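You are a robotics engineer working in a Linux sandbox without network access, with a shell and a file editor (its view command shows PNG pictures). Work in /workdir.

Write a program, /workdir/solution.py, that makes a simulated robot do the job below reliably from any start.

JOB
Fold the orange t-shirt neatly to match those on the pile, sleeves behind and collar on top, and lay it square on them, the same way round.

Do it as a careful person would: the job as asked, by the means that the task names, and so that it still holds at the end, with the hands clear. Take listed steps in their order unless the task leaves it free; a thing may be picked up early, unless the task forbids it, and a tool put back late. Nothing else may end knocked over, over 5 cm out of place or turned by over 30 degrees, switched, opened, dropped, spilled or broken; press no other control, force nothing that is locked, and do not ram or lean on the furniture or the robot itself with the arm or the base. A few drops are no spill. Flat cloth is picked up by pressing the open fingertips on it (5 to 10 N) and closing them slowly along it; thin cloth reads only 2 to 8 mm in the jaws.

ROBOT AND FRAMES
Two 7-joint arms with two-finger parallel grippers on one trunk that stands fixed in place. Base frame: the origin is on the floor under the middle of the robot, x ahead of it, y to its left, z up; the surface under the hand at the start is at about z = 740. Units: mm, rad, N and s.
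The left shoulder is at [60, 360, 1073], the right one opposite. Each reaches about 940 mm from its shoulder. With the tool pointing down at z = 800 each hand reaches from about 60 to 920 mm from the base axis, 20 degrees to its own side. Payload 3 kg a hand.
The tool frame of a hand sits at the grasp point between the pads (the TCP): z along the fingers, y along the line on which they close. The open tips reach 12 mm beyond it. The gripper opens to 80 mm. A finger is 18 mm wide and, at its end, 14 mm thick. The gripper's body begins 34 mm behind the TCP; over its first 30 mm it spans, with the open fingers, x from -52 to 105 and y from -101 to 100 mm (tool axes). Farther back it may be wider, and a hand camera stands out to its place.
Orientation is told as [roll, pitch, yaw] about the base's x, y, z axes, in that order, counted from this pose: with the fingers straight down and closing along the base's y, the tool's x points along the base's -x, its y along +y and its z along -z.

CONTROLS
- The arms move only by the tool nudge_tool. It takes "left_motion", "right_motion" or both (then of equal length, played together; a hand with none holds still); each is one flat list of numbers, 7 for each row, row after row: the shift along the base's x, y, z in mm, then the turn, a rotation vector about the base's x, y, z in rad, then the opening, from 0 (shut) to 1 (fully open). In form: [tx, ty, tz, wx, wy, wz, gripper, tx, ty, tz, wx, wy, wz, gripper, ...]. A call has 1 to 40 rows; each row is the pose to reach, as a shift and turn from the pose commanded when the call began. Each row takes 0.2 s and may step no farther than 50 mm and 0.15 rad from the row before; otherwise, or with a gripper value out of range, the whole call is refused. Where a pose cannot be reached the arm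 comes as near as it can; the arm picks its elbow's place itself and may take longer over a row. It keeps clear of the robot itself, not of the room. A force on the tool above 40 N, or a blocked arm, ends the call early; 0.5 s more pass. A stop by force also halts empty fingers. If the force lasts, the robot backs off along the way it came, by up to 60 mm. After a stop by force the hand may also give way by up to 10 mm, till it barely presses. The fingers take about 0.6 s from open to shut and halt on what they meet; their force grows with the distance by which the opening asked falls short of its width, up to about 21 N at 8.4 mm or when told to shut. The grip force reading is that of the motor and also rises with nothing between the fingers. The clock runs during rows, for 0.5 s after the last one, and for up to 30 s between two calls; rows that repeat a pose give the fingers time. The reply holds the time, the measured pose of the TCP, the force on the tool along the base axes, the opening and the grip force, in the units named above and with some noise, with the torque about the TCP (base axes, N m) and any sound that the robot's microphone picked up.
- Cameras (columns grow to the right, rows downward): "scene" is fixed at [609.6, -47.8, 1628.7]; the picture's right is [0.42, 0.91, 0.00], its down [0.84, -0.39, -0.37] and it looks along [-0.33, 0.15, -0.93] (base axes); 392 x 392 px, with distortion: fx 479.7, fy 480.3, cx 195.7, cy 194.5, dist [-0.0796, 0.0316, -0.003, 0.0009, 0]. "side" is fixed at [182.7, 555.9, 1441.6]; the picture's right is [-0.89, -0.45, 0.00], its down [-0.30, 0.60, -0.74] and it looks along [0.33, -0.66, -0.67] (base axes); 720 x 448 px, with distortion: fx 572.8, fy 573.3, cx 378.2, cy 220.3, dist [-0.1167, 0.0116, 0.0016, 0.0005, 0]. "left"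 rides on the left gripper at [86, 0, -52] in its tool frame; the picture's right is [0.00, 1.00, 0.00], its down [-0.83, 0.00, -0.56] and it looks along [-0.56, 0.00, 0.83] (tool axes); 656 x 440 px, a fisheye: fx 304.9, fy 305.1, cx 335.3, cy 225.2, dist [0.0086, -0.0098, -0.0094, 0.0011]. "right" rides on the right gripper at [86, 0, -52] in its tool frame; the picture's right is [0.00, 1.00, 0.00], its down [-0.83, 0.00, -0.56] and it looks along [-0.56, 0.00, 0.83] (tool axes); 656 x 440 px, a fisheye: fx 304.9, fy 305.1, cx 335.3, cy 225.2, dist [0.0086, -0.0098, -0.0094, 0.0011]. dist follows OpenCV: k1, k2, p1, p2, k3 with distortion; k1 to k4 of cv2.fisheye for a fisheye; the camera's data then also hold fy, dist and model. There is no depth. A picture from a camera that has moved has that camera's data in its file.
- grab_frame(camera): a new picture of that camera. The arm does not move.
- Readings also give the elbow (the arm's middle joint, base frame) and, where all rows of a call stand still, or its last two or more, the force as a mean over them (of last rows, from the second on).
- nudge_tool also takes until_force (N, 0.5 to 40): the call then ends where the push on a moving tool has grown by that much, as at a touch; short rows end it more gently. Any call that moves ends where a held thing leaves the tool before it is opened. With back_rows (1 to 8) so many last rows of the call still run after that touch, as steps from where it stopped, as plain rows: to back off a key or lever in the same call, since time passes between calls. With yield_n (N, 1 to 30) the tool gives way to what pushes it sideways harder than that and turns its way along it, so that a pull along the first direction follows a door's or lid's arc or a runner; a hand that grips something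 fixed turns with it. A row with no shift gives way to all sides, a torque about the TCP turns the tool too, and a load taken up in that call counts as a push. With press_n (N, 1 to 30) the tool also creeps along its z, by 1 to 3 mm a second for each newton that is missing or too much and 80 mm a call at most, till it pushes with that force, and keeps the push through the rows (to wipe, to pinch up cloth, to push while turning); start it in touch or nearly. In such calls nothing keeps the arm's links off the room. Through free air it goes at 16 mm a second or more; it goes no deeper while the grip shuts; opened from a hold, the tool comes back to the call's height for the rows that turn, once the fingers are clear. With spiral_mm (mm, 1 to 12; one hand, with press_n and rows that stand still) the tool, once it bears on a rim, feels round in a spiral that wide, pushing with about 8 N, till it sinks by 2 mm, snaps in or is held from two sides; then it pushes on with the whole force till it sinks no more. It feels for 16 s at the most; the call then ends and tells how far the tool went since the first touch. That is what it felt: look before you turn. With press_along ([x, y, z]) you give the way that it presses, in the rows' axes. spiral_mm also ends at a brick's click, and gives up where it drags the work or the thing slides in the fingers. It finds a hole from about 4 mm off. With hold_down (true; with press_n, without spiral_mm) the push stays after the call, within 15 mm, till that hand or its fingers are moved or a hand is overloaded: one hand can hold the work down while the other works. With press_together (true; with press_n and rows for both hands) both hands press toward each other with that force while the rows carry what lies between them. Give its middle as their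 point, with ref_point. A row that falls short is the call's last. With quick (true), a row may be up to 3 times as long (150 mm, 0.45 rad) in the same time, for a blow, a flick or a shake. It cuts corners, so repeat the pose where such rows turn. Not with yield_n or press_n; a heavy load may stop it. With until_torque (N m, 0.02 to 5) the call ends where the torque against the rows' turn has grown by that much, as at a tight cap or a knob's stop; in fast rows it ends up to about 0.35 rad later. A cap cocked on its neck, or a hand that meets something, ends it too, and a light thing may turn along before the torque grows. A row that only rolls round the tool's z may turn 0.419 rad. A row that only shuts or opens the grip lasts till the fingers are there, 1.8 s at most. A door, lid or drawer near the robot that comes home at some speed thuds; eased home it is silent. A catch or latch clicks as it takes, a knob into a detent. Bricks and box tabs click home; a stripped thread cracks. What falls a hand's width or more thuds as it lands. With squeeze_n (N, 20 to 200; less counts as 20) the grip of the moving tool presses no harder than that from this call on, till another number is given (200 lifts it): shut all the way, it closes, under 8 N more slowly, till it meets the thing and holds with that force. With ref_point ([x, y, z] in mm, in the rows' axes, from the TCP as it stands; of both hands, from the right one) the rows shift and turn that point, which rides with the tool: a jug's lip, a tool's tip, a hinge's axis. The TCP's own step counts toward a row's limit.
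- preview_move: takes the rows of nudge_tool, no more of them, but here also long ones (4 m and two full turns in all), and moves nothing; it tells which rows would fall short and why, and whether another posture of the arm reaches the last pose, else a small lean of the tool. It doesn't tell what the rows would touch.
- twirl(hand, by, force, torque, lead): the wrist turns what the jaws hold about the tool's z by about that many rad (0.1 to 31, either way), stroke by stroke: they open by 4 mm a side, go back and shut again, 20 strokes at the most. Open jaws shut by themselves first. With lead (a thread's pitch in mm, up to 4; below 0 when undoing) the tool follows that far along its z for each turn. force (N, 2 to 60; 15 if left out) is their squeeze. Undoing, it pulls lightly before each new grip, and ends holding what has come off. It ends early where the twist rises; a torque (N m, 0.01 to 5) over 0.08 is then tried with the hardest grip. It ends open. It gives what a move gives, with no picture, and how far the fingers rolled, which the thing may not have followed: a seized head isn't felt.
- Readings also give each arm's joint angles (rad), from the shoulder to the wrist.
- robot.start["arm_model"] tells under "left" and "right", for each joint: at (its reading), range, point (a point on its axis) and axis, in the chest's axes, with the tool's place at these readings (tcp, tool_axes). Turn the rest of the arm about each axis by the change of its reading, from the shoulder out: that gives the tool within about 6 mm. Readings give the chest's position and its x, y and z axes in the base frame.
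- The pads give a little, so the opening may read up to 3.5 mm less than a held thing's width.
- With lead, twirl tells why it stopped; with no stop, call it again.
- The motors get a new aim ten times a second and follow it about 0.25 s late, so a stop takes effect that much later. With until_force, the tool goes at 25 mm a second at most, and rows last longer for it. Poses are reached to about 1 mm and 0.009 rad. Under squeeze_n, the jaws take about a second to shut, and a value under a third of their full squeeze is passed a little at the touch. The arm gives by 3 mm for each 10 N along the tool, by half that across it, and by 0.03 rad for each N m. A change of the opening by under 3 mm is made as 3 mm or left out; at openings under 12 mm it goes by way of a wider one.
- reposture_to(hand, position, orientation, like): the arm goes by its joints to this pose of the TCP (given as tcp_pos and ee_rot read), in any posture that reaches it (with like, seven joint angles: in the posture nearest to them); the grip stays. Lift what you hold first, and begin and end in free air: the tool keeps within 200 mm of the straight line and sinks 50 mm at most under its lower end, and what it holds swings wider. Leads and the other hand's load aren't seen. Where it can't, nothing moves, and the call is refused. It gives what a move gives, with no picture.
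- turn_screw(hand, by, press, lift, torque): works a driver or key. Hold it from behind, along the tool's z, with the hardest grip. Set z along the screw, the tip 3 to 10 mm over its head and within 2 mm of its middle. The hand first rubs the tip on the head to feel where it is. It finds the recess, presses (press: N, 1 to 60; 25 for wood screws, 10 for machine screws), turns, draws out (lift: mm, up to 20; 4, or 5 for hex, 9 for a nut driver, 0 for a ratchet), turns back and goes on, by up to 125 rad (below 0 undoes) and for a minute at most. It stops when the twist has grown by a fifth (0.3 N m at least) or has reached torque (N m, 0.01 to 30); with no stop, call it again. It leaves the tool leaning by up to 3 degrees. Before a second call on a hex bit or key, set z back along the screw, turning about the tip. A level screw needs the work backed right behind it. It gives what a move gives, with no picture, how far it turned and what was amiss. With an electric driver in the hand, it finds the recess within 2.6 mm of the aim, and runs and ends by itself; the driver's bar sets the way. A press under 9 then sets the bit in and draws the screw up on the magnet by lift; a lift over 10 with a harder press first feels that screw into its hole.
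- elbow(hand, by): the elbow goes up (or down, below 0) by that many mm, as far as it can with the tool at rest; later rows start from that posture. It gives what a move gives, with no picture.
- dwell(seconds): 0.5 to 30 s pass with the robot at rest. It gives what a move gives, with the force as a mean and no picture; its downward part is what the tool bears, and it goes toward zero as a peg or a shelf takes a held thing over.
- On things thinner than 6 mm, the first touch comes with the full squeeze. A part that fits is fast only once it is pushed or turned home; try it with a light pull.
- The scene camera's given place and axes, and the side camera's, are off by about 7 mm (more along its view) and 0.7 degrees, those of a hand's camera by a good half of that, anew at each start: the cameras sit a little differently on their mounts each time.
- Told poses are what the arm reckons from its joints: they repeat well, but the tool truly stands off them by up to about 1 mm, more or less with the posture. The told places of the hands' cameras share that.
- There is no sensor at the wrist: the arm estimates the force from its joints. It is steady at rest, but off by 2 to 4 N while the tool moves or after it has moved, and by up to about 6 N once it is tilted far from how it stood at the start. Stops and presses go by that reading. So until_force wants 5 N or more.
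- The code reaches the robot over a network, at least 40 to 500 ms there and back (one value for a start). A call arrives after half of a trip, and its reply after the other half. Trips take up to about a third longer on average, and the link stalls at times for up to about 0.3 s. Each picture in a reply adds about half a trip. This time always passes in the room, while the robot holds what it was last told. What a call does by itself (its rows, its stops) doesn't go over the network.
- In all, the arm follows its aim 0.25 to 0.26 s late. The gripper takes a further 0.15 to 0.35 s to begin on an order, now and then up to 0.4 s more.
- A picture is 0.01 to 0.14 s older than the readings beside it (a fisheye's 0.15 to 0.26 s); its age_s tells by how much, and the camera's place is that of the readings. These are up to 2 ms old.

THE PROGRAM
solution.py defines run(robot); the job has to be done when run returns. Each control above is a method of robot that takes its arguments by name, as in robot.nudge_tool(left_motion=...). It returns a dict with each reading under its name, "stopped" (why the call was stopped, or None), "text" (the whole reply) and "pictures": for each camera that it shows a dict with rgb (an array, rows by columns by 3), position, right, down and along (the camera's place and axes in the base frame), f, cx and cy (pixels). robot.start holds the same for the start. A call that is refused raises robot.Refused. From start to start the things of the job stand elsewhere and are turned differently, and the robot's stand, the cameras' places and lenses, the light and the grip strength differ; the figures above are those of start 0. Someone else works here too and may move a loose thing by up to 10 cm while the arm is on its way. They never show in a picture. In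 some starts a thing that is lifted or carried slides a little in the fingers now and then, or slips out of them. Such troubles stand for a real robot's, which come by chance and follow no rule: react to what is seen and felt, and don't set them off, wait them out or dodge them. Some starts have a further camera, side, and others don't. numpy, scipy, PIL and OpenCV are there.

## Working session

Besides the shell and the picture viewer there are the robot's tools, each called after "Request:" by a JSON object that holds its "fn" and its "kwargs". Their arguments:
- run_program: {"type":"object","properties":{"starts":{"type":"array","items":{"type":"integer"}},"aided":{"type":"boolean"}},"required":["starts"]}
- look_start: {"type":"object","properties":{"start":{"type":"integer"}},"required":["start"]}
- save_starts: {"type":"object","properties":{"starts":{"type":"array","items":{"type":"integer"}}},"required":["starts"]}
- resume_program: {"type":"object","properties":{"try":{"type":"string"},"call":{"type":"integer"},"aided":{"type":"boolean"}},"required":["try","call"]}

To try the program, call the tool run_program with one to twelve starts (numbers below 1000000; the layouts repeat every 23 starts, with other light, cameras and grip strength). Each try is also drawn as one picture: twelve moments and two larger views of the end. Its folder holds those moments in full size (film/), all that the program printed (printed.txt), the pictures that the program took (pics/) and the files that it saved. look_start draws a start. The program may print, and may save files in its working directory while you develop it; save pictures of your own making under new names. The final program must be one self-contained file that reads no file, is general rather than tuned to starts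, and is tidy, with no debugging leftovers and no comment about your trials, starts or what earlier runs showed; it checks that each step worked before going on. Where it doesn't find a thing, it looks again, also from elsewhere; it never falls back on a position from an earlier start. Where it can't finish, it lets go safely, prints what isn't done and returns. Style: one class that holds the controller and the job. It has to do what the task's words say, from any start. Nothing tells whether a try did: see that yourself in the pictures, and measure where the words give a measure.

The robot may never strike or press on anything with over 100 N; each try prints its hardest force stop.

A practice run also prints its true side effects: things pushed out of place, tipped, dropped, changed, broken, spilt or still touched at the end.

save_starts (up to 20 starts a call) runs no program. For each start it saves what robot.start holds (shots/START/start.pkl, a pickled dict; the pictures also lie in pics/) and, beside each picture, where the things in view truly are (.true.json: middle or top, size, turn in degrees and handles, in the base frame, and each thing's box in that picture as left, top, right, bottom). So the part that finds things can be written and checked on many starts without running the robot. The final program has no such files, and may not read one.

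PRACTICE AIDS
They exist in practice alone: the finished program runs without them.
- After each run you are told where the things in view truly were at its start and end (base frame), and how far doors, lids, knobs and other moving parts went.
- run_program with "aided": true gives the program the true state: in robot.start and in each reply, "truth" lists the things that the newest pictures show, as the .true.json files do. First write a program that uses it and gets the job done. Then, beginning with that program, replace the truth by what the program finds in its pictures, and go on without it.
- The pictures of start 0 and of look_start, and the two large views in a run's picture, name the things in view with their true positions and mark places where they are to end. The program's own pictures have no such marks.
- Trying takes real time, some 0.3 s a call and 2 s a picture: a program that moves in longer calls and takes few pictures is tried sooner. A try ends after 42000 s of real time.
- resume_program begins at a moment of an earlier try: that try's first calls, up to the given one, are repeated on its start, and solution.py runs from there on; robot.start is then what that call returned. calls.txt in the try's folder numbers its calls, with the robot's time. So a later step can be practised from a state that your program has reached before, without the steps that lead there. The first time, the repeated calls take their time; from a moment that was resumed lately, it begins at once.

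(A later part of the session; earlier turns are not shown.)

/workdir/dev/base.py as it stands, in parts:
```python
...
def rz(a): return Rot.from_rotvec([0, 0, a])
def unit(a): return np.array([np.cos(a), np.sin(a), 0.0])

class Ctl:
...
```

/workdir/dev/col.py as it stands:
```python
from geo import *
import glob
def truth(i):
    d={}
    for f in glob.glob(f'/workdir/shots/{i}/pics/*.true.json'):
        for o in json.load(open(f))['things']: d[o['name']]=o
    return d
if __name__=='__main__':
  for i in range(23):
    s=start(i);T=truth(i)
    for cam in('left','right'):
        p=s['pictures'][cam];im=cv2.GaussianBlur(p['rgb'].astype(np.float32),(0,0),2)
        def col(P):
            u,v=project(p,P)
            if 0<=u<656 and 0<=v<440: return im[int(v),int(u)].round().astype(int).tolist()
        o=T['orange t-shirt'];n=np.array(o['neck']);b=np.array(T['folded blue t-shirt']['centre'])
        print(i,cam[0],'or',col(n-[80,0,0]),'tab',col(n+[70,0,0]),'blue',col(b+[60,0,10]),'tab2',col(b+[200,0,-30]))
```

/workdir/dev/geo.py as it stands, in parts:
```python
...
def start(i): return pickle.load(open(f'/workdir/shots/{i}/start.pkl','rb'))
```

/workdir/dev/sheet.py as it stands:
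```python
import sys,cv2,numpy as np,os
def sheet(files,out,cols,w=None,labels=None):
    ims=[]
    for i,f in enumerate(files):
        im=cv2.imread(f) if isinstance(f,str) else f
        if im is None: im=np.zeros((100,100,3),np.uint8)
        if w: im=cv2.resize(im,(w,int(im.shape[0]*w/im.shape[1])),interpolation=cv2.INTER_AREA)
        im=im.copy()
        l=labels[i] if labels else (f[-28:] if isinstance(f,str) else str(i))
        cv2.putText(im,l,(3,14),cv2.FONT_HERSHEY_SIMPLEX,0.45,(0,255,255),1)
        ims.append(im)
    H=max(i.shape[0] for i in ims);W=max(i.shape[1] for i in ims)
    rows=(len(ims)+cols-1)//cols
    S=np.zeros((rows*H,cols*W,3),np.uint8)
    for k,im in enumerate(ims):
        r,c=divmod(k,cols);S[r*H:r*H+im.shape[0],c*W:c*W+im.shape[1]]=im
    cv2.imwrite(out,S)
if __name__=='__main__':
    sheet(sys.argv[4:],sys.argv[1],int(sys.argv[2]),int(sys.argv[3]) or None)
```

View /workdir/dev/s1.png

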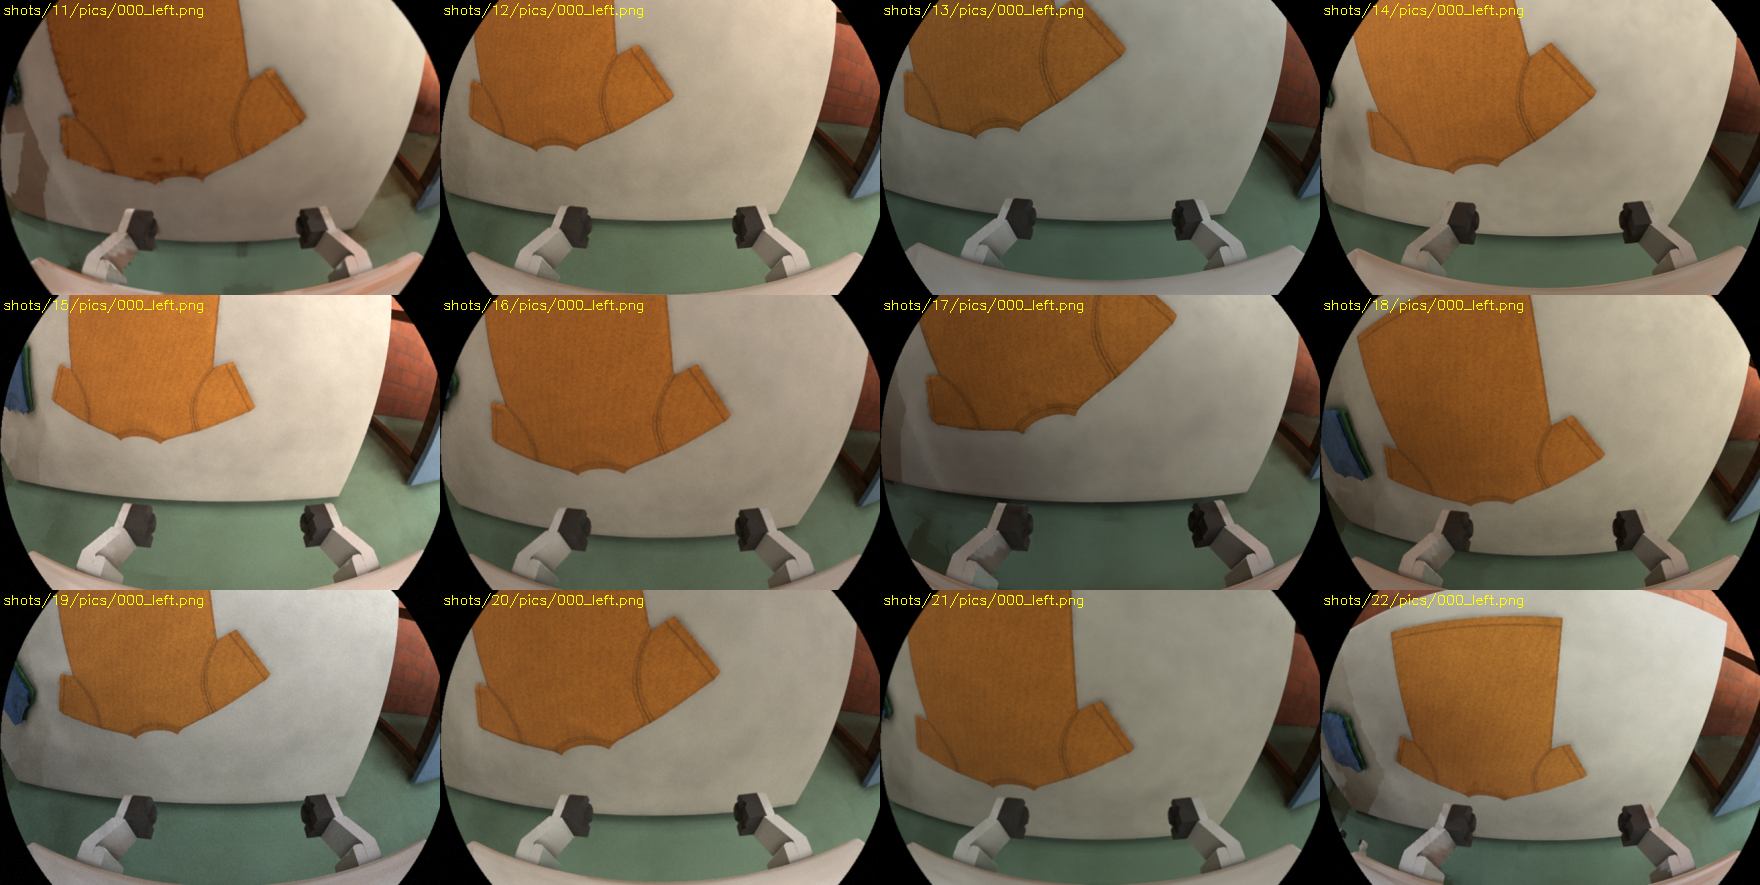

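```bash
cd /workdir/dev; cat > cal.py <<'E'
from geo import *
from col import truth
from scipy.spatial.transform import Rotation as Rot
DOWN=np.diag([-1.,1,-1])
crops=[]
for i in range(23):
    s=start(i)
    for cam in('left','right'):
        p=s['pictures'][cam]
        R=Rot.from_euler('xyz',s[cam+'_ee_rot']).as_matrix()@DOWN
        if i<5: print(i,cam,p['cx'],p['cy'],p['fy'],p['dist'],(R.T@(p['position']-s[cam+'_tcp_pos'])).round(1),(R.T@p['along']).round(3))
        if i<6: crops.append(cv2.resize(p['rgb'][290:410,150:520,::-1],None,fx=2,fy=2,interpolation=cv2.INTER_CUBIC))
from sheet import sheet
sheet(crops,'s1.png',2)
E
python3 cal.py
```

```text
0 left 335.3 225.2 305.1 [ 0.0086 -0.0098 -0.0094  0.0011] [ 86.1   0.1 -52.3] [-0.563  0.001  0.827]
0 right 335.3 225.2 305.1 [ 0.0086 -0.0098 -0.0094  0.0011] [ 86.3  -0.1 -51.8] [-0.563  0.     0.827]
1 left 335.3 225.2 305.1 [ 0.0086 -0.0098 -0.0094  0.0011] [ 86.4  -0.1 -52.3] [-0.561 -0.001  0.828]
1 right 335.3 225.2 305.1 [ 0.0086 -0.0098 -0.0094  0.0011] [ 86.4  -0.1 -51.4] [-0.562 -0.     0.828]
2 left 335.3 225.2 305.1 [ 0.0086 -0.0098 -0.0094  0.0011] [ 86.1  -0.  -52. ] [-0.562 -0.001  0.827]
2 right 335.3 225.2 305.1 [ 0.0086 -0.0098 -0.0094  0.0011] [ 86.3   0.2 -51.7] [-0.561 -0.002  0.828]
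3 left 335.3 225.2 305.1 [ 0.0086 -0.0098 -0.0094  0.0011] [ 86.1  -0.2 -52.3] [-0.561 -0.     0.828]
3 right 335.3 225.2 305.1 [ 0.0086 -0.0098 -0.0094  0.0011] [ 86.7  -0.3 -51.6] [-0.561  0.     0.828]
4 left 335.3 225.2 305.1 [ 0.0086 -0.0098 -0.0094  0.0011] [ 86.2  -0.3 -52.2] [-0.56   0.001  0.828]
4 right 335.3 225.2 305.1 [ 0.0086 -0.0098 -0.0094  0.0011] [ 86.5  -0.1 -51.8] [-0.56   0.001  0.828]
```

View /workdir/dev/s1.png

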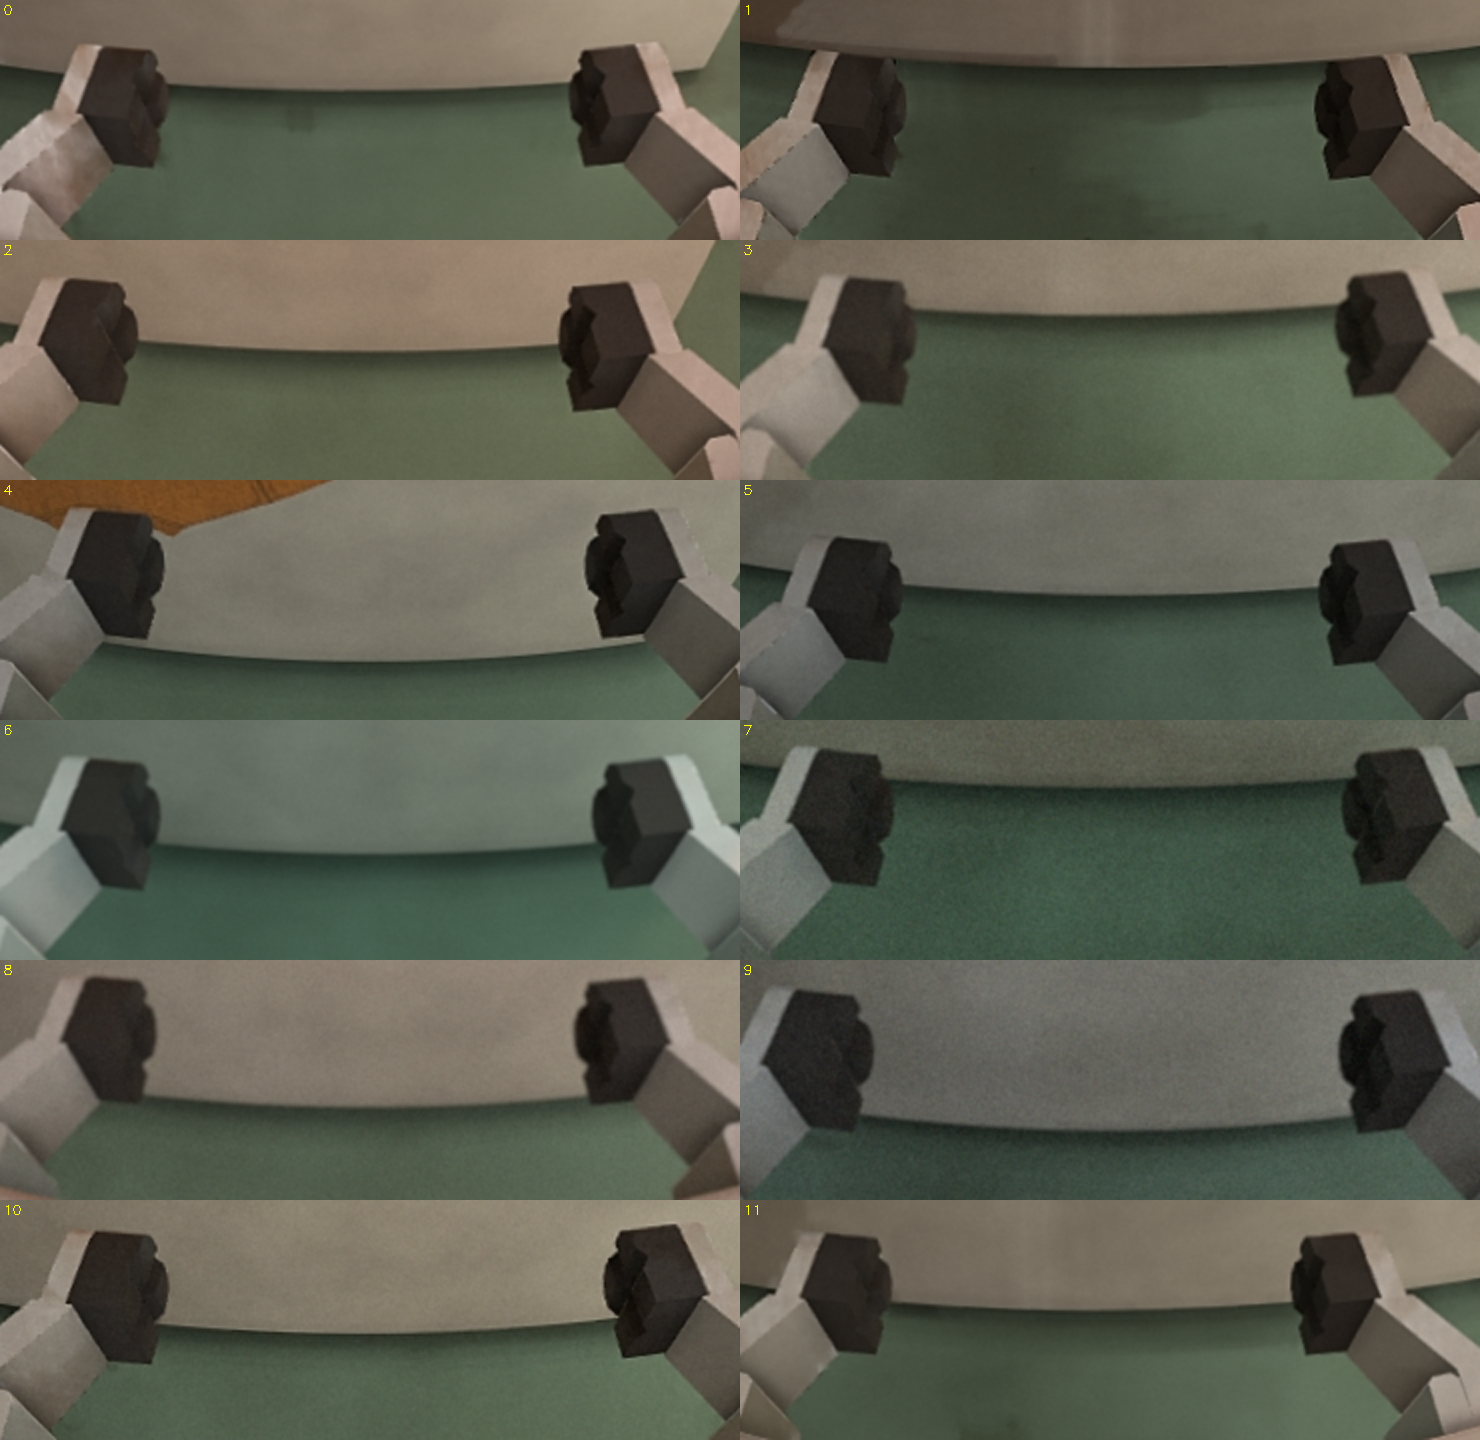

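```bash
cd /workdir/dev; cat > cal.py <<'E'
from geo import *
from col import truth
from scipy.spatial.transform import Rotation as Rot
from scipy.optimize import least_squares
from scipy.spatial import cKDTree
DOWN=np.diag([-1.,1,-1])
def rays(p,px):
    K=np.array([[p['f'],0,p['cx']],[0,p['fy'],p['cy']],[0,0,1]])
    n=cv2.fisheye.undistortPoints(np.asarray(px,float).reshape(-1,1,2),K,np.asarray(p['dist'],float)).reshape(-1,2)
    return n[:,:1]*p['right']+n[:,1:]*p['down']+p['along']
def onplane(p,px,z,off=0):
    r=rays(p,px);C=p['position']+off;return C+r*((z-C[2])/r[:,2:])
def orange(rgb):
    f=cv2.GaussianBlur(rgb.astype(np.float32),(0,0),0.8);r,g,b=f.transpose(2,0,1);s=r+g+b+12
    return np.minimum((r-b)/s/0.40,(g-b)/s/0.185)
def pads(p):
    f=cv2.GaussianBlur(p['rgb'].astype(np.float32),(0,0),1.2);v=f.max(2)
    out=[]
    for c in(210,462):
        w=v[295:395,c-50:c+50]
        box=cv2.blur(w,(21,21));j,i=np.unravel_index(np.argmin(box[20:65,25:75]),(45,50));j+=20;i+=25
        col=f[295:395,c-50:c+50]
        ref=np.median(col[j-8:j+8,i-8:i+8].reshape(-1,3),0)
        m=((col-ref).max(2)<18+0.2*ref.max()).astype(np.uint8)
        m=cv2.morphologyEx(m,cv2.MORPH_OPEN,np.ones((7,7),np.uint8))
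        n,l,st,ce=cv2.connectedComponentsWithStats(m);k=l[j,i]
        out.append((*(ce[k]+[c-50,295]),st[k,4]))
    return np.array(out)
half=np.array([[0,0],[0,166.4],[260,165],[247,201],[347,252.3],[408,140],[434,68],[449,53],[437,28],[434.5,0]])
T=np.vstack([half,half[-2:0:-1]*[1,-1]])
def dense(P):
    Q=np.roll(P,-1,0);return np.vstack([a+(b-a)*np.linspace(0,1,int(np.linalg.norm(b-a)*2)+1)[:,None] for a,b in zip(P,Q)])
tree=cKDTree(dense(T))
rows=[]
for i in range(23):
    s=start(i);o=truth(i)['orange t-shirt'];k=np.array(o['own_corners'])[:,:2]
    O=(k[0]+k[1])/2;ax=np.array(o['neck'][:2])-O;ax/=np.linalg.norm(ax);M=np.array([ax,[-ax[1],ax[0]]])
    for cam in('left','right'):
        p=s['pictures'][cam]
        m=(orange(p['rgb'])>0.66).astype(np.uint8)
        c=max(cv2.findContours(m,cv2.RETR_EXTERNAL,cv2.CHAIN_APPROX_NONE)[0],key=cv2.contourArea)[:,0]
        c=c[(c[:,1]>3)&(np.hypot(c[:,0]-335,c[:,1]-225)<315)&(c[:,1]<300)]
        pd=pads(p)
        R=Rot.from_euler('xyz',s[cam+'_ee_rot']).as_matrix()@DOWN
        r=rays(p,pd[:,:2]);r=r@R;r/=np.linalg.norm(r,axis=1)[:,None]
        rows.append((i,cam,p,c,O,M,R,r,pd))
good=[x for x in rows if (x[8][:,2]<2300).all() and (x[8][:,2]>1200).all()]
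print(len(good),np.median([x[8] for x in good],0))
rm=np.mean([x[7] for x in good],0);C0=np.array([86.3,0,-52]);P=C0+rm*(46.5/np.abs(rm[:,1:2]));print(P)
P[:,[0,2]]=P[:,[0,2]].mean(0)
E0=[];E1=[]
for i,cam,p,c,O,M,R,r,pd in good:
    A=[np.eye(3)-np.outer(a,a) for a in r];C=np.linalg.solve(sum(A),sum(a@q for a,q in zip(A,P)))
    res=[]
    for off in(0,R@(C-C0)):
        q=(onplane(p,c,743,off)[:,:2]-O)@M.T;cen=q.mean(0)
        f=lambda x:tree.query((q-cen)@np.array([[1+x[3],x[2]],[-x[2],1+x[3]]])+cen+x[:2])[0]
        x=least_squares(f,[0.1,0.1,0,0],loss='soft_l1',x_scale=[1,1,.005,.005],diff_step=None).x
        res.append(x*[1,1,57,100])
    E0.append(res[0]);E1.append(res[1])
    print(i,cam,pd[:,2],(C-C0).round(1),res[0].round(1),res[1].round(1))
print(np.mean(E0,0),np.std(E0,0));print(np.mean(E1,0),np.std(E1,0))
E
python3 cal.py
```

```text
16 [[ 206.98302457  340.41335272 2172.        ]
 [ 456.84487272  344.81472949 1360.        ]]
[[ -3.47994235 -46.5          6.39315573]
 [ 51.08184463 -46.5         10.36296326]]
2 left [2143. 1496.] [-62.5 -46.5  60.4] [ 2.  -3.2  0.1  2. ] [-29.1   6.8   0.2  29.2]
2 right [2138. 1211.] [-62.5 -46.5  60.4] [-2.4  0.8  0.3  1.2] [-34.8  79.2   0.3  21.3]
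7 left [2241. 1314.] [-62.5 -46.5  60.4] [ 7.4 -3.4  0.5  2.4] [-23.6  10.4   0.6  25.9]
7 right [2178. 1223.] [-62.5 -46.5  60.4] [ 5.8  4.2 -0.4  0.5] [-37.8  86.1  -0.4  19.7]
8 left [2277. 1270.] [-62.5 -46.5  60.4] [-1.  -1.3  0.3 -0.5] [-40.8  10.8   0.3  19.8]
8 right [2067. 1676.] [-62.5 -46.5  60.4] [-3.2  9.3  0.2  3. ] [-34.9  87.7   0.2  22.4]
9 right [2022. 1326.] [-62.5 -46.5  60.4] [ 4.6 11.1  0.2  3.5] [-10.1  96.4   0.2  27.8]
11 right [1861. 2108.] [-62.5 -46.5  60.4] [-4.   4.7  1.1  0.3] [-34.7  99.9   1.3  19.3]
12 right [2258. 1353.] [-62.5 -46.5  60.4] [13.5  7.3  0.4  3.1] [-26.3  98.7   0.6  27.3]
13 left [2237. 1261.] [-62.5 -46.5  60.4] [ 4.  -7.3  0.5  1.7] [-40.2   9.9   0.6  27.1]
14 left [2051. 1367.] [-62.5 -46.5  60.4] [ 4.8 -8.2  0.4  1.7] [-27.9  15.9   0.5  26.5]
14 right [2254. 1822.] [-62.5 -46.5  60.4] [-0.9  1.6  0.7 -0.2] [-17.7  96.3   0.9  21. ]
16 left [2236. 1443.] [-62.5 -46.5  60.4] [-1.8  1.8 -0.2 -0.7] [-34.4  26.   -0.3  23.4]
18 right [2166. 1843.] [-62.5 -46.5  60.4] [ 0.8 10.3  0.3  3.6] [-24.6 100.6   0.3  26. ]
20 right [2292. 1577.] [-62.5 -46.5  60.4] [4.1 3.8 0.3 1.4] [-11.1  95.1   0.4  28.8]
21 left [2093. 1310.] [-62.5 -46.5  60.4] [ 1.5  3.5 -0.5  0.7] [-25.1  14.3  -0.6  27.8]
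[2.19426708 2.18523988 0.27050225 1.48379611] [4.43754801 5.63797533 0.37569392 1.35075811]
[-28.32298111  58.38298087   0.32845863  24.58684646] [ 9.14726209 40.1474346   0.45844734  3.40724411]
```

```bash
cd /workdir/dev; sed -i 's/np.asarray(px,float).reshape(-1,1,2)/np.ascontiguousarray(px,float).reshape(-1,1,2)/' cal.py
python3 - <<'E'
import re
s=open('cal.py').read()
a=s.index('def pads');b=s.index('half=')
s=s[:a]+'''def pads(p):
    f=cv2.GaussianBlur(p['rgb'].astype(np.float32),(0,0),1.2)
    out=[];ref=None
    for c in(210,462):
        col=f[290:400,c-50:c+50]
        box=cv2.blur(col.max(2),(25,35));j,i=np.unravel_index(np.argmin(box[25:70,25:75]),(45,50));j+=25;i+=25
        if ref is None: ref=np.median(col[j-12:j+12,i-12:i+12].reshape(-1,3),0)
        m=((col-ref).max(2)<10+0.3*ref.max()).astype(np.uint8)
        m=cv2.morphologyEx(m,cv2.MORPH_OPEN,np.ones((7,7),np.uint8))
        n,l,st,ce=cv2.connectedComponentsWithStats(m);k=l[j,i]
        out.append((*(ce[k]+[c-50,290]),st[k,4]))
    return np.array(out)
'''+s[b:]
s=s.replace('<2300','<2500').replace('>1200','>1700')
open('cal.py','w').write(s)
E
python3 cal.py
```

```text
35 [[ 206.1674397   339.52127139 2156.        ]
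 [ 459.70253759  340.29731028 2119.        ]]
[[ -3.25746363 -46.5          5.77715931]
 [ -5.67000857  46.5          7.33925574]]
0 left [2151. 1917.] [ 7.1 -0.1 -4.1] [-2.3 -0.5 -0.1  1.5] [ 3.1  1.5 -0.2  0.5]
0 right [1989. 2010.] [ 4.9  0.1 -0.4] [-3.8  3.1  0.  -0.1] [ 1.   2.8  0.  -0.2]
1 left [2144. 2191.] [-0.2  5.1  0.2] [ 1.6  0.4 -0.3  1.6] [ 0.8 -4.8 -0.3  1.7]
1 right [2081. 2082.] [-0.1 -3.1 -1.3] [ 7.1  5.9 -0.   3.2] [ 6.6  8.  -0.1  2.9]
2 left [2115. 2128.] [-1.6 -0.6 -1. ] [ 2.  -3.2  0.1  2. ] [ 0.1 -2.   0.1  1.6]
2 right [2075. 2071.] [3.4 0.4 1.7] [-2.4  0.8  0.3  1.2] [1.7 1.  0.3 1.7]
3 right [2485. 2499.] [-7.  -1.3  3.3] [ 8.4 -0.8 -0.   0.1] [ 3.2  3.1 -0.   1.1]
4 left [2072. 2090.] [-2.2  1.1 -3.8] [ 8.4 -1.5  0.5  1.7] [ 4.7 -0.4  0.5  0.4]
5 left [2362. 2362.] [-4.9 -3.1  1.5] [ 6.1 -3.9 -0.2  0. ] [ 2.7 -0.4 -0.2  0.5]
5 right [1916. 1903.] [ 4.4  4.2 -5.2] [ 2.9 15.3 -0.4  3.8] [ 3.2  7.4 -0.4  2.2]
7 left [2229. 2216.] [-4.2  0.2  1.6] [ 7.4 -3.4  0.5  2.4] [ 4.1 -4.6  0.5  2.9]
7 right [2144. 2128.] [-1.2  2.1  1.7] [ 5.8  4.2 -0.4  0.5] [ 5.3  3.2 -0.4  1. ]
8 left [2245. 2256.] [-0.  -1.5  5. ] [-1.  -1.3  0.3 -0.5] [ 0.6 -3.1  0.3  0.9]
8 right [1937. 1959.] [ 4.7  0.9 -3.1] [-3.2  9.3  0.2  3. ] [0.  6.6 0.2 2.2]
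9 left [2472. 2351.] [-6.   5.3  7.2] [4.4 1.1 0.1 0.6] [-0.6 -7.1  0.1  2.7]
9 right [1957. 1986.] [ 2.3  3.2 -2.5] [ 4.6 11.1  0.2  3.5] [4.5 6.2 0.2 2.7]
10 right [2427. 2423.] [-3.1  1.3  6.2] [ 3.5  5.7 -0.5 -1.2] [ 1.7  8.6 -0.5  0.6]
11 left [2078. 2054.] [ 2.8 -1.2 -1.4] [ 3.   1.2 -0.2  0.4] [ 5.4  2.5 -0.2 -0.1]
12 left [2205. 2106.] [ 0.3  1.5 -1.5] [ 2.9 -0.1  0.1 -0.3] [ 2.7 -0.6  0.1 -0.8]
12 right [2233. 2305.] [-5.   0.4 -2.7] [13.5  7.3  0.4  3.1] [7.4 5.2 0.5 2.3]
13 left [2032. 1982.] [ 0.9  0.5 -7.5] [ 4.  -7.3  0.5  1.7] [ 3.3 -3.4  0.5 -0.7]
14 left [2010. 2058.] [-1.6 -2.4 -3.1] [ 4.8 -8.2  0.4  1.7] [ 2.8 -3.7  0.4  0.7]
14 right [2191. 2220.] [-0.7 -0.2  3.5] [-0.9  1.6  0.7 -0.2] [0.4 4.  0.7 0.8]
15 right [2197. 2266.] [1.1 1.9 2.7] [-0.4  2.5 -0.1  0.6] [ 1.7  2.9 -0.2  1.3]
16 left [2236. 2260.] [0.2 1.1 3.8] [-1.8  1.8 -0.2 -0.7] [ 0.  -0.9 -0.2  0.5]
17 right [2251. 2342.] [-3.4 -3.8  5.9] [ 0.7 -3.7  0.5  0.9] [2.5 4.1 0.5 2.6]
18 left [2413. 2043.] [5.9 1.  2.3] [-6.5  5.  -0.4 -0.3] [ 0.2  1.9 -0.4  0.5]
18 right [2072. 2002.] [ 2.4  1.9 -5.2] [ 0.8 10.3  0.3  3.6] [0.2 5.  0.3 2. ]
19 left [2300. 2302.] [-2.9 -2.4  0.3] [ 0.5 -4.9 -0.1  0.6] [-2.1 -2.4 -0.1  0.7]
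20 left [2156. 2154.] [-1.   1.2 -2.1] [ 4.6  2.4 -0.2 -0.6] [ 2.8  2.4 -0.2 -1.3]
20 right [2254. 2253.] [-1.3  0.4  2. ] [4.1 3.8 0.3 1.4] [4.2 4.8 0.4 2.1]
21 left [2045. 2082.] [ 1.3  4.2 -1.2] [ 1.5  3.5 -0.5  0.7] [ 2.  -0.1 -0.4  0.3]
21 right [2041. 2069.] [ 0.4 -0.2 -4.2] [ 6.6  9.  -0.2  2.8] [ 5.5  6.  -0.2  1.6]
22 left [2168. 2119.] [ 1.9 -1.3  3.2] [ 2.1 -2.4 -0.   1.8] [ 5.3 -2.1 -0.   2.7]
22 right [2397. 2043.] [ 4.   5.  -3.8] [ 2.9 11.9 -0.8  1.3] [ 6.3  4.9 -0.7  0.1]
[2.62686002 2.16303639 0.02199479 1.19789245] [4.01540325 5.4395753  0.3472524  1.34656176]
[2.66880933 1.61143959 0.01718815 1.1580541 ] [2.25044249 3.97311239 0.3485215  1.10576216]
```

```bash
cd /workdir; cat > dev/e2.py <<'E'
def run(robot):
    c = Ctl(robot)
    def pv(tag, **paths):
        args = {}
        for h, p in paths.items():
            rows = []
            for P, R in p:
                rows += list(np.array(P) - c.pos[h]) + list((R * c.rot[h].inv()).as_rotvec()) + [0.3]
            args[h + '_motion'] = [float(v) for v in rows]
        t = time.time()
        try: print(tag, '->', robot.preview_move(**args)['text'][:700].replace('\n', ' / '), '%.1f' % (time.time() - t))
        except robot.Refused as e: print(tag, 'refused', e)
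    d = np.radians
    for O, a in (((268, 116), -2), ((338, -87), 5), ((248, 0), 9), ((370, 0), 19)):
        for sep in (60, 72, 85):
            U, V = unit(d(a)), unit(d(a + 90)); O3 = np.array([*O, 0])
            W = lambda u, v, z: O3 + u * U + v * V + np.array([0, 0, z])
            pts = [(0, 820), (0, 755), (220, 930), (420, 780)]
            pv('hem %s %d' % (O, sep), left=[(W(0, 200, 900), rz(d(a - 90)))] + [(W(u, sep, z), rz(d(a - 90))) for u, z in pts], right=[(W(0, -200, 900), rz(d(a + 90)))] + [(W(u, -sep, z), rz(d(a + 90))) for u, z in pts])
    for P, b in (((402, -403), -29), ((379, -379), 1), ((601, -464), 25), ((456, -445), -25), ((376, -429), 15)):
        for lean in (0, 20, 30):
            U = unit(d(b)); C = np.array([*P, 0]); Z = np.array([0, 0, 1.0])
            R = rz(d(b - 90)); L = Rot.from_rotvec(-d(lean) * unit(d(b + 90)))
            pv('pile %s %d lean %d' % (P, b, lean), right=[((500, 50, 800), rz(d(90))), ((500, 50, 1020), rz(d(90))), ((520, -150, 1020), rz(0)), (C + 130 * U + 1000 * Z, R), (C + 900 * Z, R), (C - 100 * U + 800 * Z, L * R), (C - 150 * U + 800 * Z, L * R)])
E
cat dev/base.py dev/e2.py > solution.py
```

```text
(no output)
```

Request:
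{"fn": "run_program", "kwargs": {"starts": [0], "aided": true}}

```text
start 0: the program ran to its end; ended at 2 s after 27 calls; force stops 0; side effects: none; picture: runs/004_start0/film.png
truly, at the start (base frame, mm): orange t-shirt middle [500.0, 109.0, 742.0], its own corners (two of the hem, then the upper outer ends) [[263.0, -50.0, 742.0], [274.0, 283.0, 742.0], [623.0, 358.0, 743.0], [607.0, -147.0, 743.0]], the middle of its top edge [703.0, 103.0, 742.0], 100% lying open; folded blue t-shirt middle [467.0, -339.0, 771.0], turned -69.0 degrees; folded green t-shirt middle [476.0, -331.0, 750.0], turned -71.0 degrees
truly, at the end (base frame, mm): orange t-shirt middle [500.0, 109.0, 742.0], its own corners (two of the hem, then the upper outer ends) [[263.0, -50.0, 742.0], [274.0, 283.0, 742.0], [623.0, 358.0, 743.0], [607.0, -147.0, 743.0]], the middle of its top edge [703.0, 103.0, 742.0], 100% lying open; folded blue t-shirt middle [467.0, -339.0, 771.0], turned -69.0 degrees; folded green t-shirt middle [476.0, -331.0, 750.0], turned -71.0 degrees
ose) 2.9
pile (402, -403) -29 lean 20 -> right hand would fall short: row 7 (row 7: the arm would meet the robot's body; short by 39.0 mm and 0.0 rad; no clear posture reaches the last pose from here; it does with the tool turned by [0.122, 0.227, 0.0] rad about the base axes) 2.1
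pile (402, -403) -29 lean 30 -> right hand would fall short: row 6, 7 (row 6: the arm would meet the robot's body; short by 18.0 mm and 0.07 rad; no clear posture reaches the last pose from here; it does with the tool turned by [-0.227, -0.087, -0.087] rad about the base axes) 2.0
pile (379, -379) 1 lean 0 -> right hand would fall short: row 6, 7 (row 6: joint 4 at its end (1 is at the shoulder); short by 48.0 mm and 0.0 rad; no clear posture reaches the last pose from here; it does with the tool turned by [0.0, 0.262, 0.0] rad about the base axes) 1.9
pile (379, -379) 1 lean 20 -> right hand would fall short: row 6, 7 (row 6: joint 4 at its end (1 is at the shoulder); short by 90.0 mm and 0.227 rad; no clear posture reaches the last pose from here) 1.8
pile (379, -379) 1 lean 30 -> right hand would fall short: row 6, 7 (row 6: joint 4 at its end (1 is at the shoulder); short by 99.0 mm and 0.401 rad; no clear posture reaches the last pose from here) 2.0
pile (601, -464) 25 lean 0 -> every row is in reach 0.4
pile (601, -464) 25 lean 20 -> every row is in reach 0.5
pile (601, -464) 25 lean 30 -> every row is in reach 0.4
pile (456, -445) -25 lean 0 -> every row is in reach 1.9
pile (456, -445) -25 lean 20 -> every row is in reach 2.0
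pile (456, -445) -25 lean 30 -> right hand would fall short: row 7 (row 7: the arm would meet the robot's body; short by 12.0 mm and 0.0 rad; another posture of the arm reaches the last pose) 1.9
pile (376, -429) 15 lean 0 -> right hand would fall short: row 7 (row 7: joint 4 at its end (1 is at the shoulder); short by 49.0 mm and 0.0 rad; another posture of the arm reaches the last pose) 1.9
pile (376, -429) 15 lean 20 -> right hand would fall short: row 6, 7 (row 6: joint 4 at its end (1 is at the shoulder); short by 71.0 mm and 0.175 rad; no clear posture reaches the last pose from here; it does with the tool turned by [-0.07, 0.244, 0.0] rad about the base axes) 1.8
pile (376, -429) 15 lean 30 -> right hand would fall short: row 6, 7 (row 6: joint 4 at its end (1 is at the shoulder); short by 83.0 mm and 0.332 rad; no clear posture reaches the last pose from here; it does with the tool turned by [0.105, 0.227, 0.087] rad about the base axes) 1.7
```

```bash
cd /workdir; cat $(ls -d runs/* | tail -1)/printed.txt
```

```text
hem (268, 116) 60 -> left hand would fall short: row 1, 2, 3, 4 (row 1: joint 4 at its end (1 is at the shoulder); short by 41.0 mm and 0.227 rad; another posture of the arm reaches the last pose) 3.5
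hem (268, 116) 72 -> left hand would fall short: row 1, 2, 3, 4 (row 1: joint 4 at its end (1 is at the shoulder); short by 41.0 mm and 0.227 rad; another posture of the arm reaches the last pose) 2.0
hem (268, 116) 85 -> left hand would fall short: row 1, 2, 3, 4 (row 1: joint 4 at its end (1 is at the shoulder); short by 41.0 mm and 0.227 rad; another posture of the arm reaches the last pose) 1.8
hem (338, -87) 60 -> left hand would fall short: row 5 (row 5: joint 1, 2 at its end (1 is at the shoulder); short by 69.0 mm and 0.0 rad; another posture of the arm reaches the last pose) 2.1
hem (338, -87) 72 -> left hand would fall short: row 5 (row 5: the arm would meet the other arm; short by 52.0 mm and 0.0 rad; another posture of the arm reaches the last pose) 1.6
hem (338, -87) 85 -> every row is in reach 1.6
hem (248, 0) 60 -> left hand would fall short: row 1, 2, 4, 5 (row 1: joint 2, 4 at its end (1 is at the shoulder); short by 51.0 mm and 0.209 rad; another posture of the arm reaches the last pose) 3.0
hem (248, 0) 72 -> left hand would fall short: row 1, 2, 4, 5 (row 1: joint 2, 4 at its end (1 is at the shoulder); short by 51.0 mm and 0.209 rad; another posture of the arm reaches the last pose) 2.7
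hem (248, 0) 85 -> left hand would fall short: row 1, 4 (row 1: joint 2, 4 at its end (1 is at the shoulder); short by 51.0 mm and 0.209 rad; another posture of the arm reaches the last pose) 2.2
hem (370, 0) 60 -> right hand would fall short: row 5 (row 5: the arm is stretched; short by 56.0 mm and 0.0 rad; no clear posture reaches the last pose from here) 3.3
hem (370, 0) 72 -> right hand would fall short: row 5 (row 5: the arm is stretched; short by 53.0 mm and 0.0 rad; no clear posture reaches the last pose from here) 3.2
hem (370, 0) 85 -> right hand would fall short: row 5 (row 5: the arm is stretched; short by 50.0 mm and 0.0 rad; no clear posture reaches the last pose from here) 1.6
pile (402, -403) -29 lean 0 -> right hand would fall short: row 7 (row 7: joint 4 at its end (1 is at the shoulder); short by 31.0 mm and 0.0 rad; another posture of the arm reaches the last pose) 2.9
pile (402, -403) -29 lean 20 -> right hand would fall short: row 7 (row 7: the arm would meet the robot's body; short by 39.0 mm and 0.0 rad; no clear posture reaches the last pose from here; it does with the tool turned by [0.122, 0.227, 0.0] rad about the base axes) 2.1
pile (402, -403) -29 lean 30 -> right hand would fall short: row 6, 7 (row 6: the arm would meet the robot's body; short by 18.0 mm and 0.07 rad; no clear posture reaches the last pose from here; it does with the tool turned by [-0.227, -0.087, -0.087] rad about the base axes) 2.0
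pile (379, -379) 1 lean 0 -> right hand would fall short: row 6, 7 (row 6: joint 4 at its end (1 is at the shoulder); short by 48.0 mm and 0.0 rad; no clear posture reaches the last pose from here; it does with the tool turned by [0.0, 0.262, 0.0] rad about the base axes) 1.9
pile (379, -379) 1 lean 20 -> right hand would fall short: row 6, 7 (row 6: joint 4 at its end (1 is at the shoulder); short by 90.0 mm and 0.227 rad; no clear posture reaches the last pose from here) 1.8
pile (379, -379) 1 lean 30 -> right hand would fall short: row 6, 7 (row 6: joint 4 at its end (1 is at the shoulder); short by 99.0 mm and 0.401 rad; no clear posture reaches the last pose from here) 2.0
pile (601, -464) 25 lean 0 -> every row is in reach 0.4
pile (601, -464) 25 lean 20 -> every row is in reach 0.5
pile (601, -464) 25 lean 30 -> every row is in reach 0.4
pile (456, -445) -25 lean 0 -> every row is in reach 1.9
pile (456, -445) -25 lean 20 -> every row is in reach 2.0
pile (456, -445) -25 lean 30 -> right hand would fall short: row 7 (row 7: the arm would meet the robot's body; short by 12.0 mm and 0.0 rad; another posture of the arm reaches the last pose) 1.9
pile (376, -429) 15 lean 0 -> right hand would fall short: row 7 (row 7: joint 4 at its end (1 is at the shoulder); short by 49.0 mm and 0.0 rad; another posture of the arm reaches the last pose) 1.9
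pile (376, -429) 15 lean 20 -> right hand would fall short: row 6, 7 (row 6: joint 4 at its end (1 is at the shoulder); short by 71.0 mm and 0.175 rad; no clear posture reaches the last pose from here; it does with the tool turned by [-0.07, 0.244, 0.0] rad about the base axes) 1.8
pile (376, -429) 15 lean 30 -> right hand would fall short: row 6, 7 (row 6: joint 4 at its end (1 is at the shoulder); short by 83.0 mm and 0.332 rad; no clear posture reaches the last pose from here; it does with the tool turned by [0.105, 0.227, 0.087] rad about the base axes) 1.7
```

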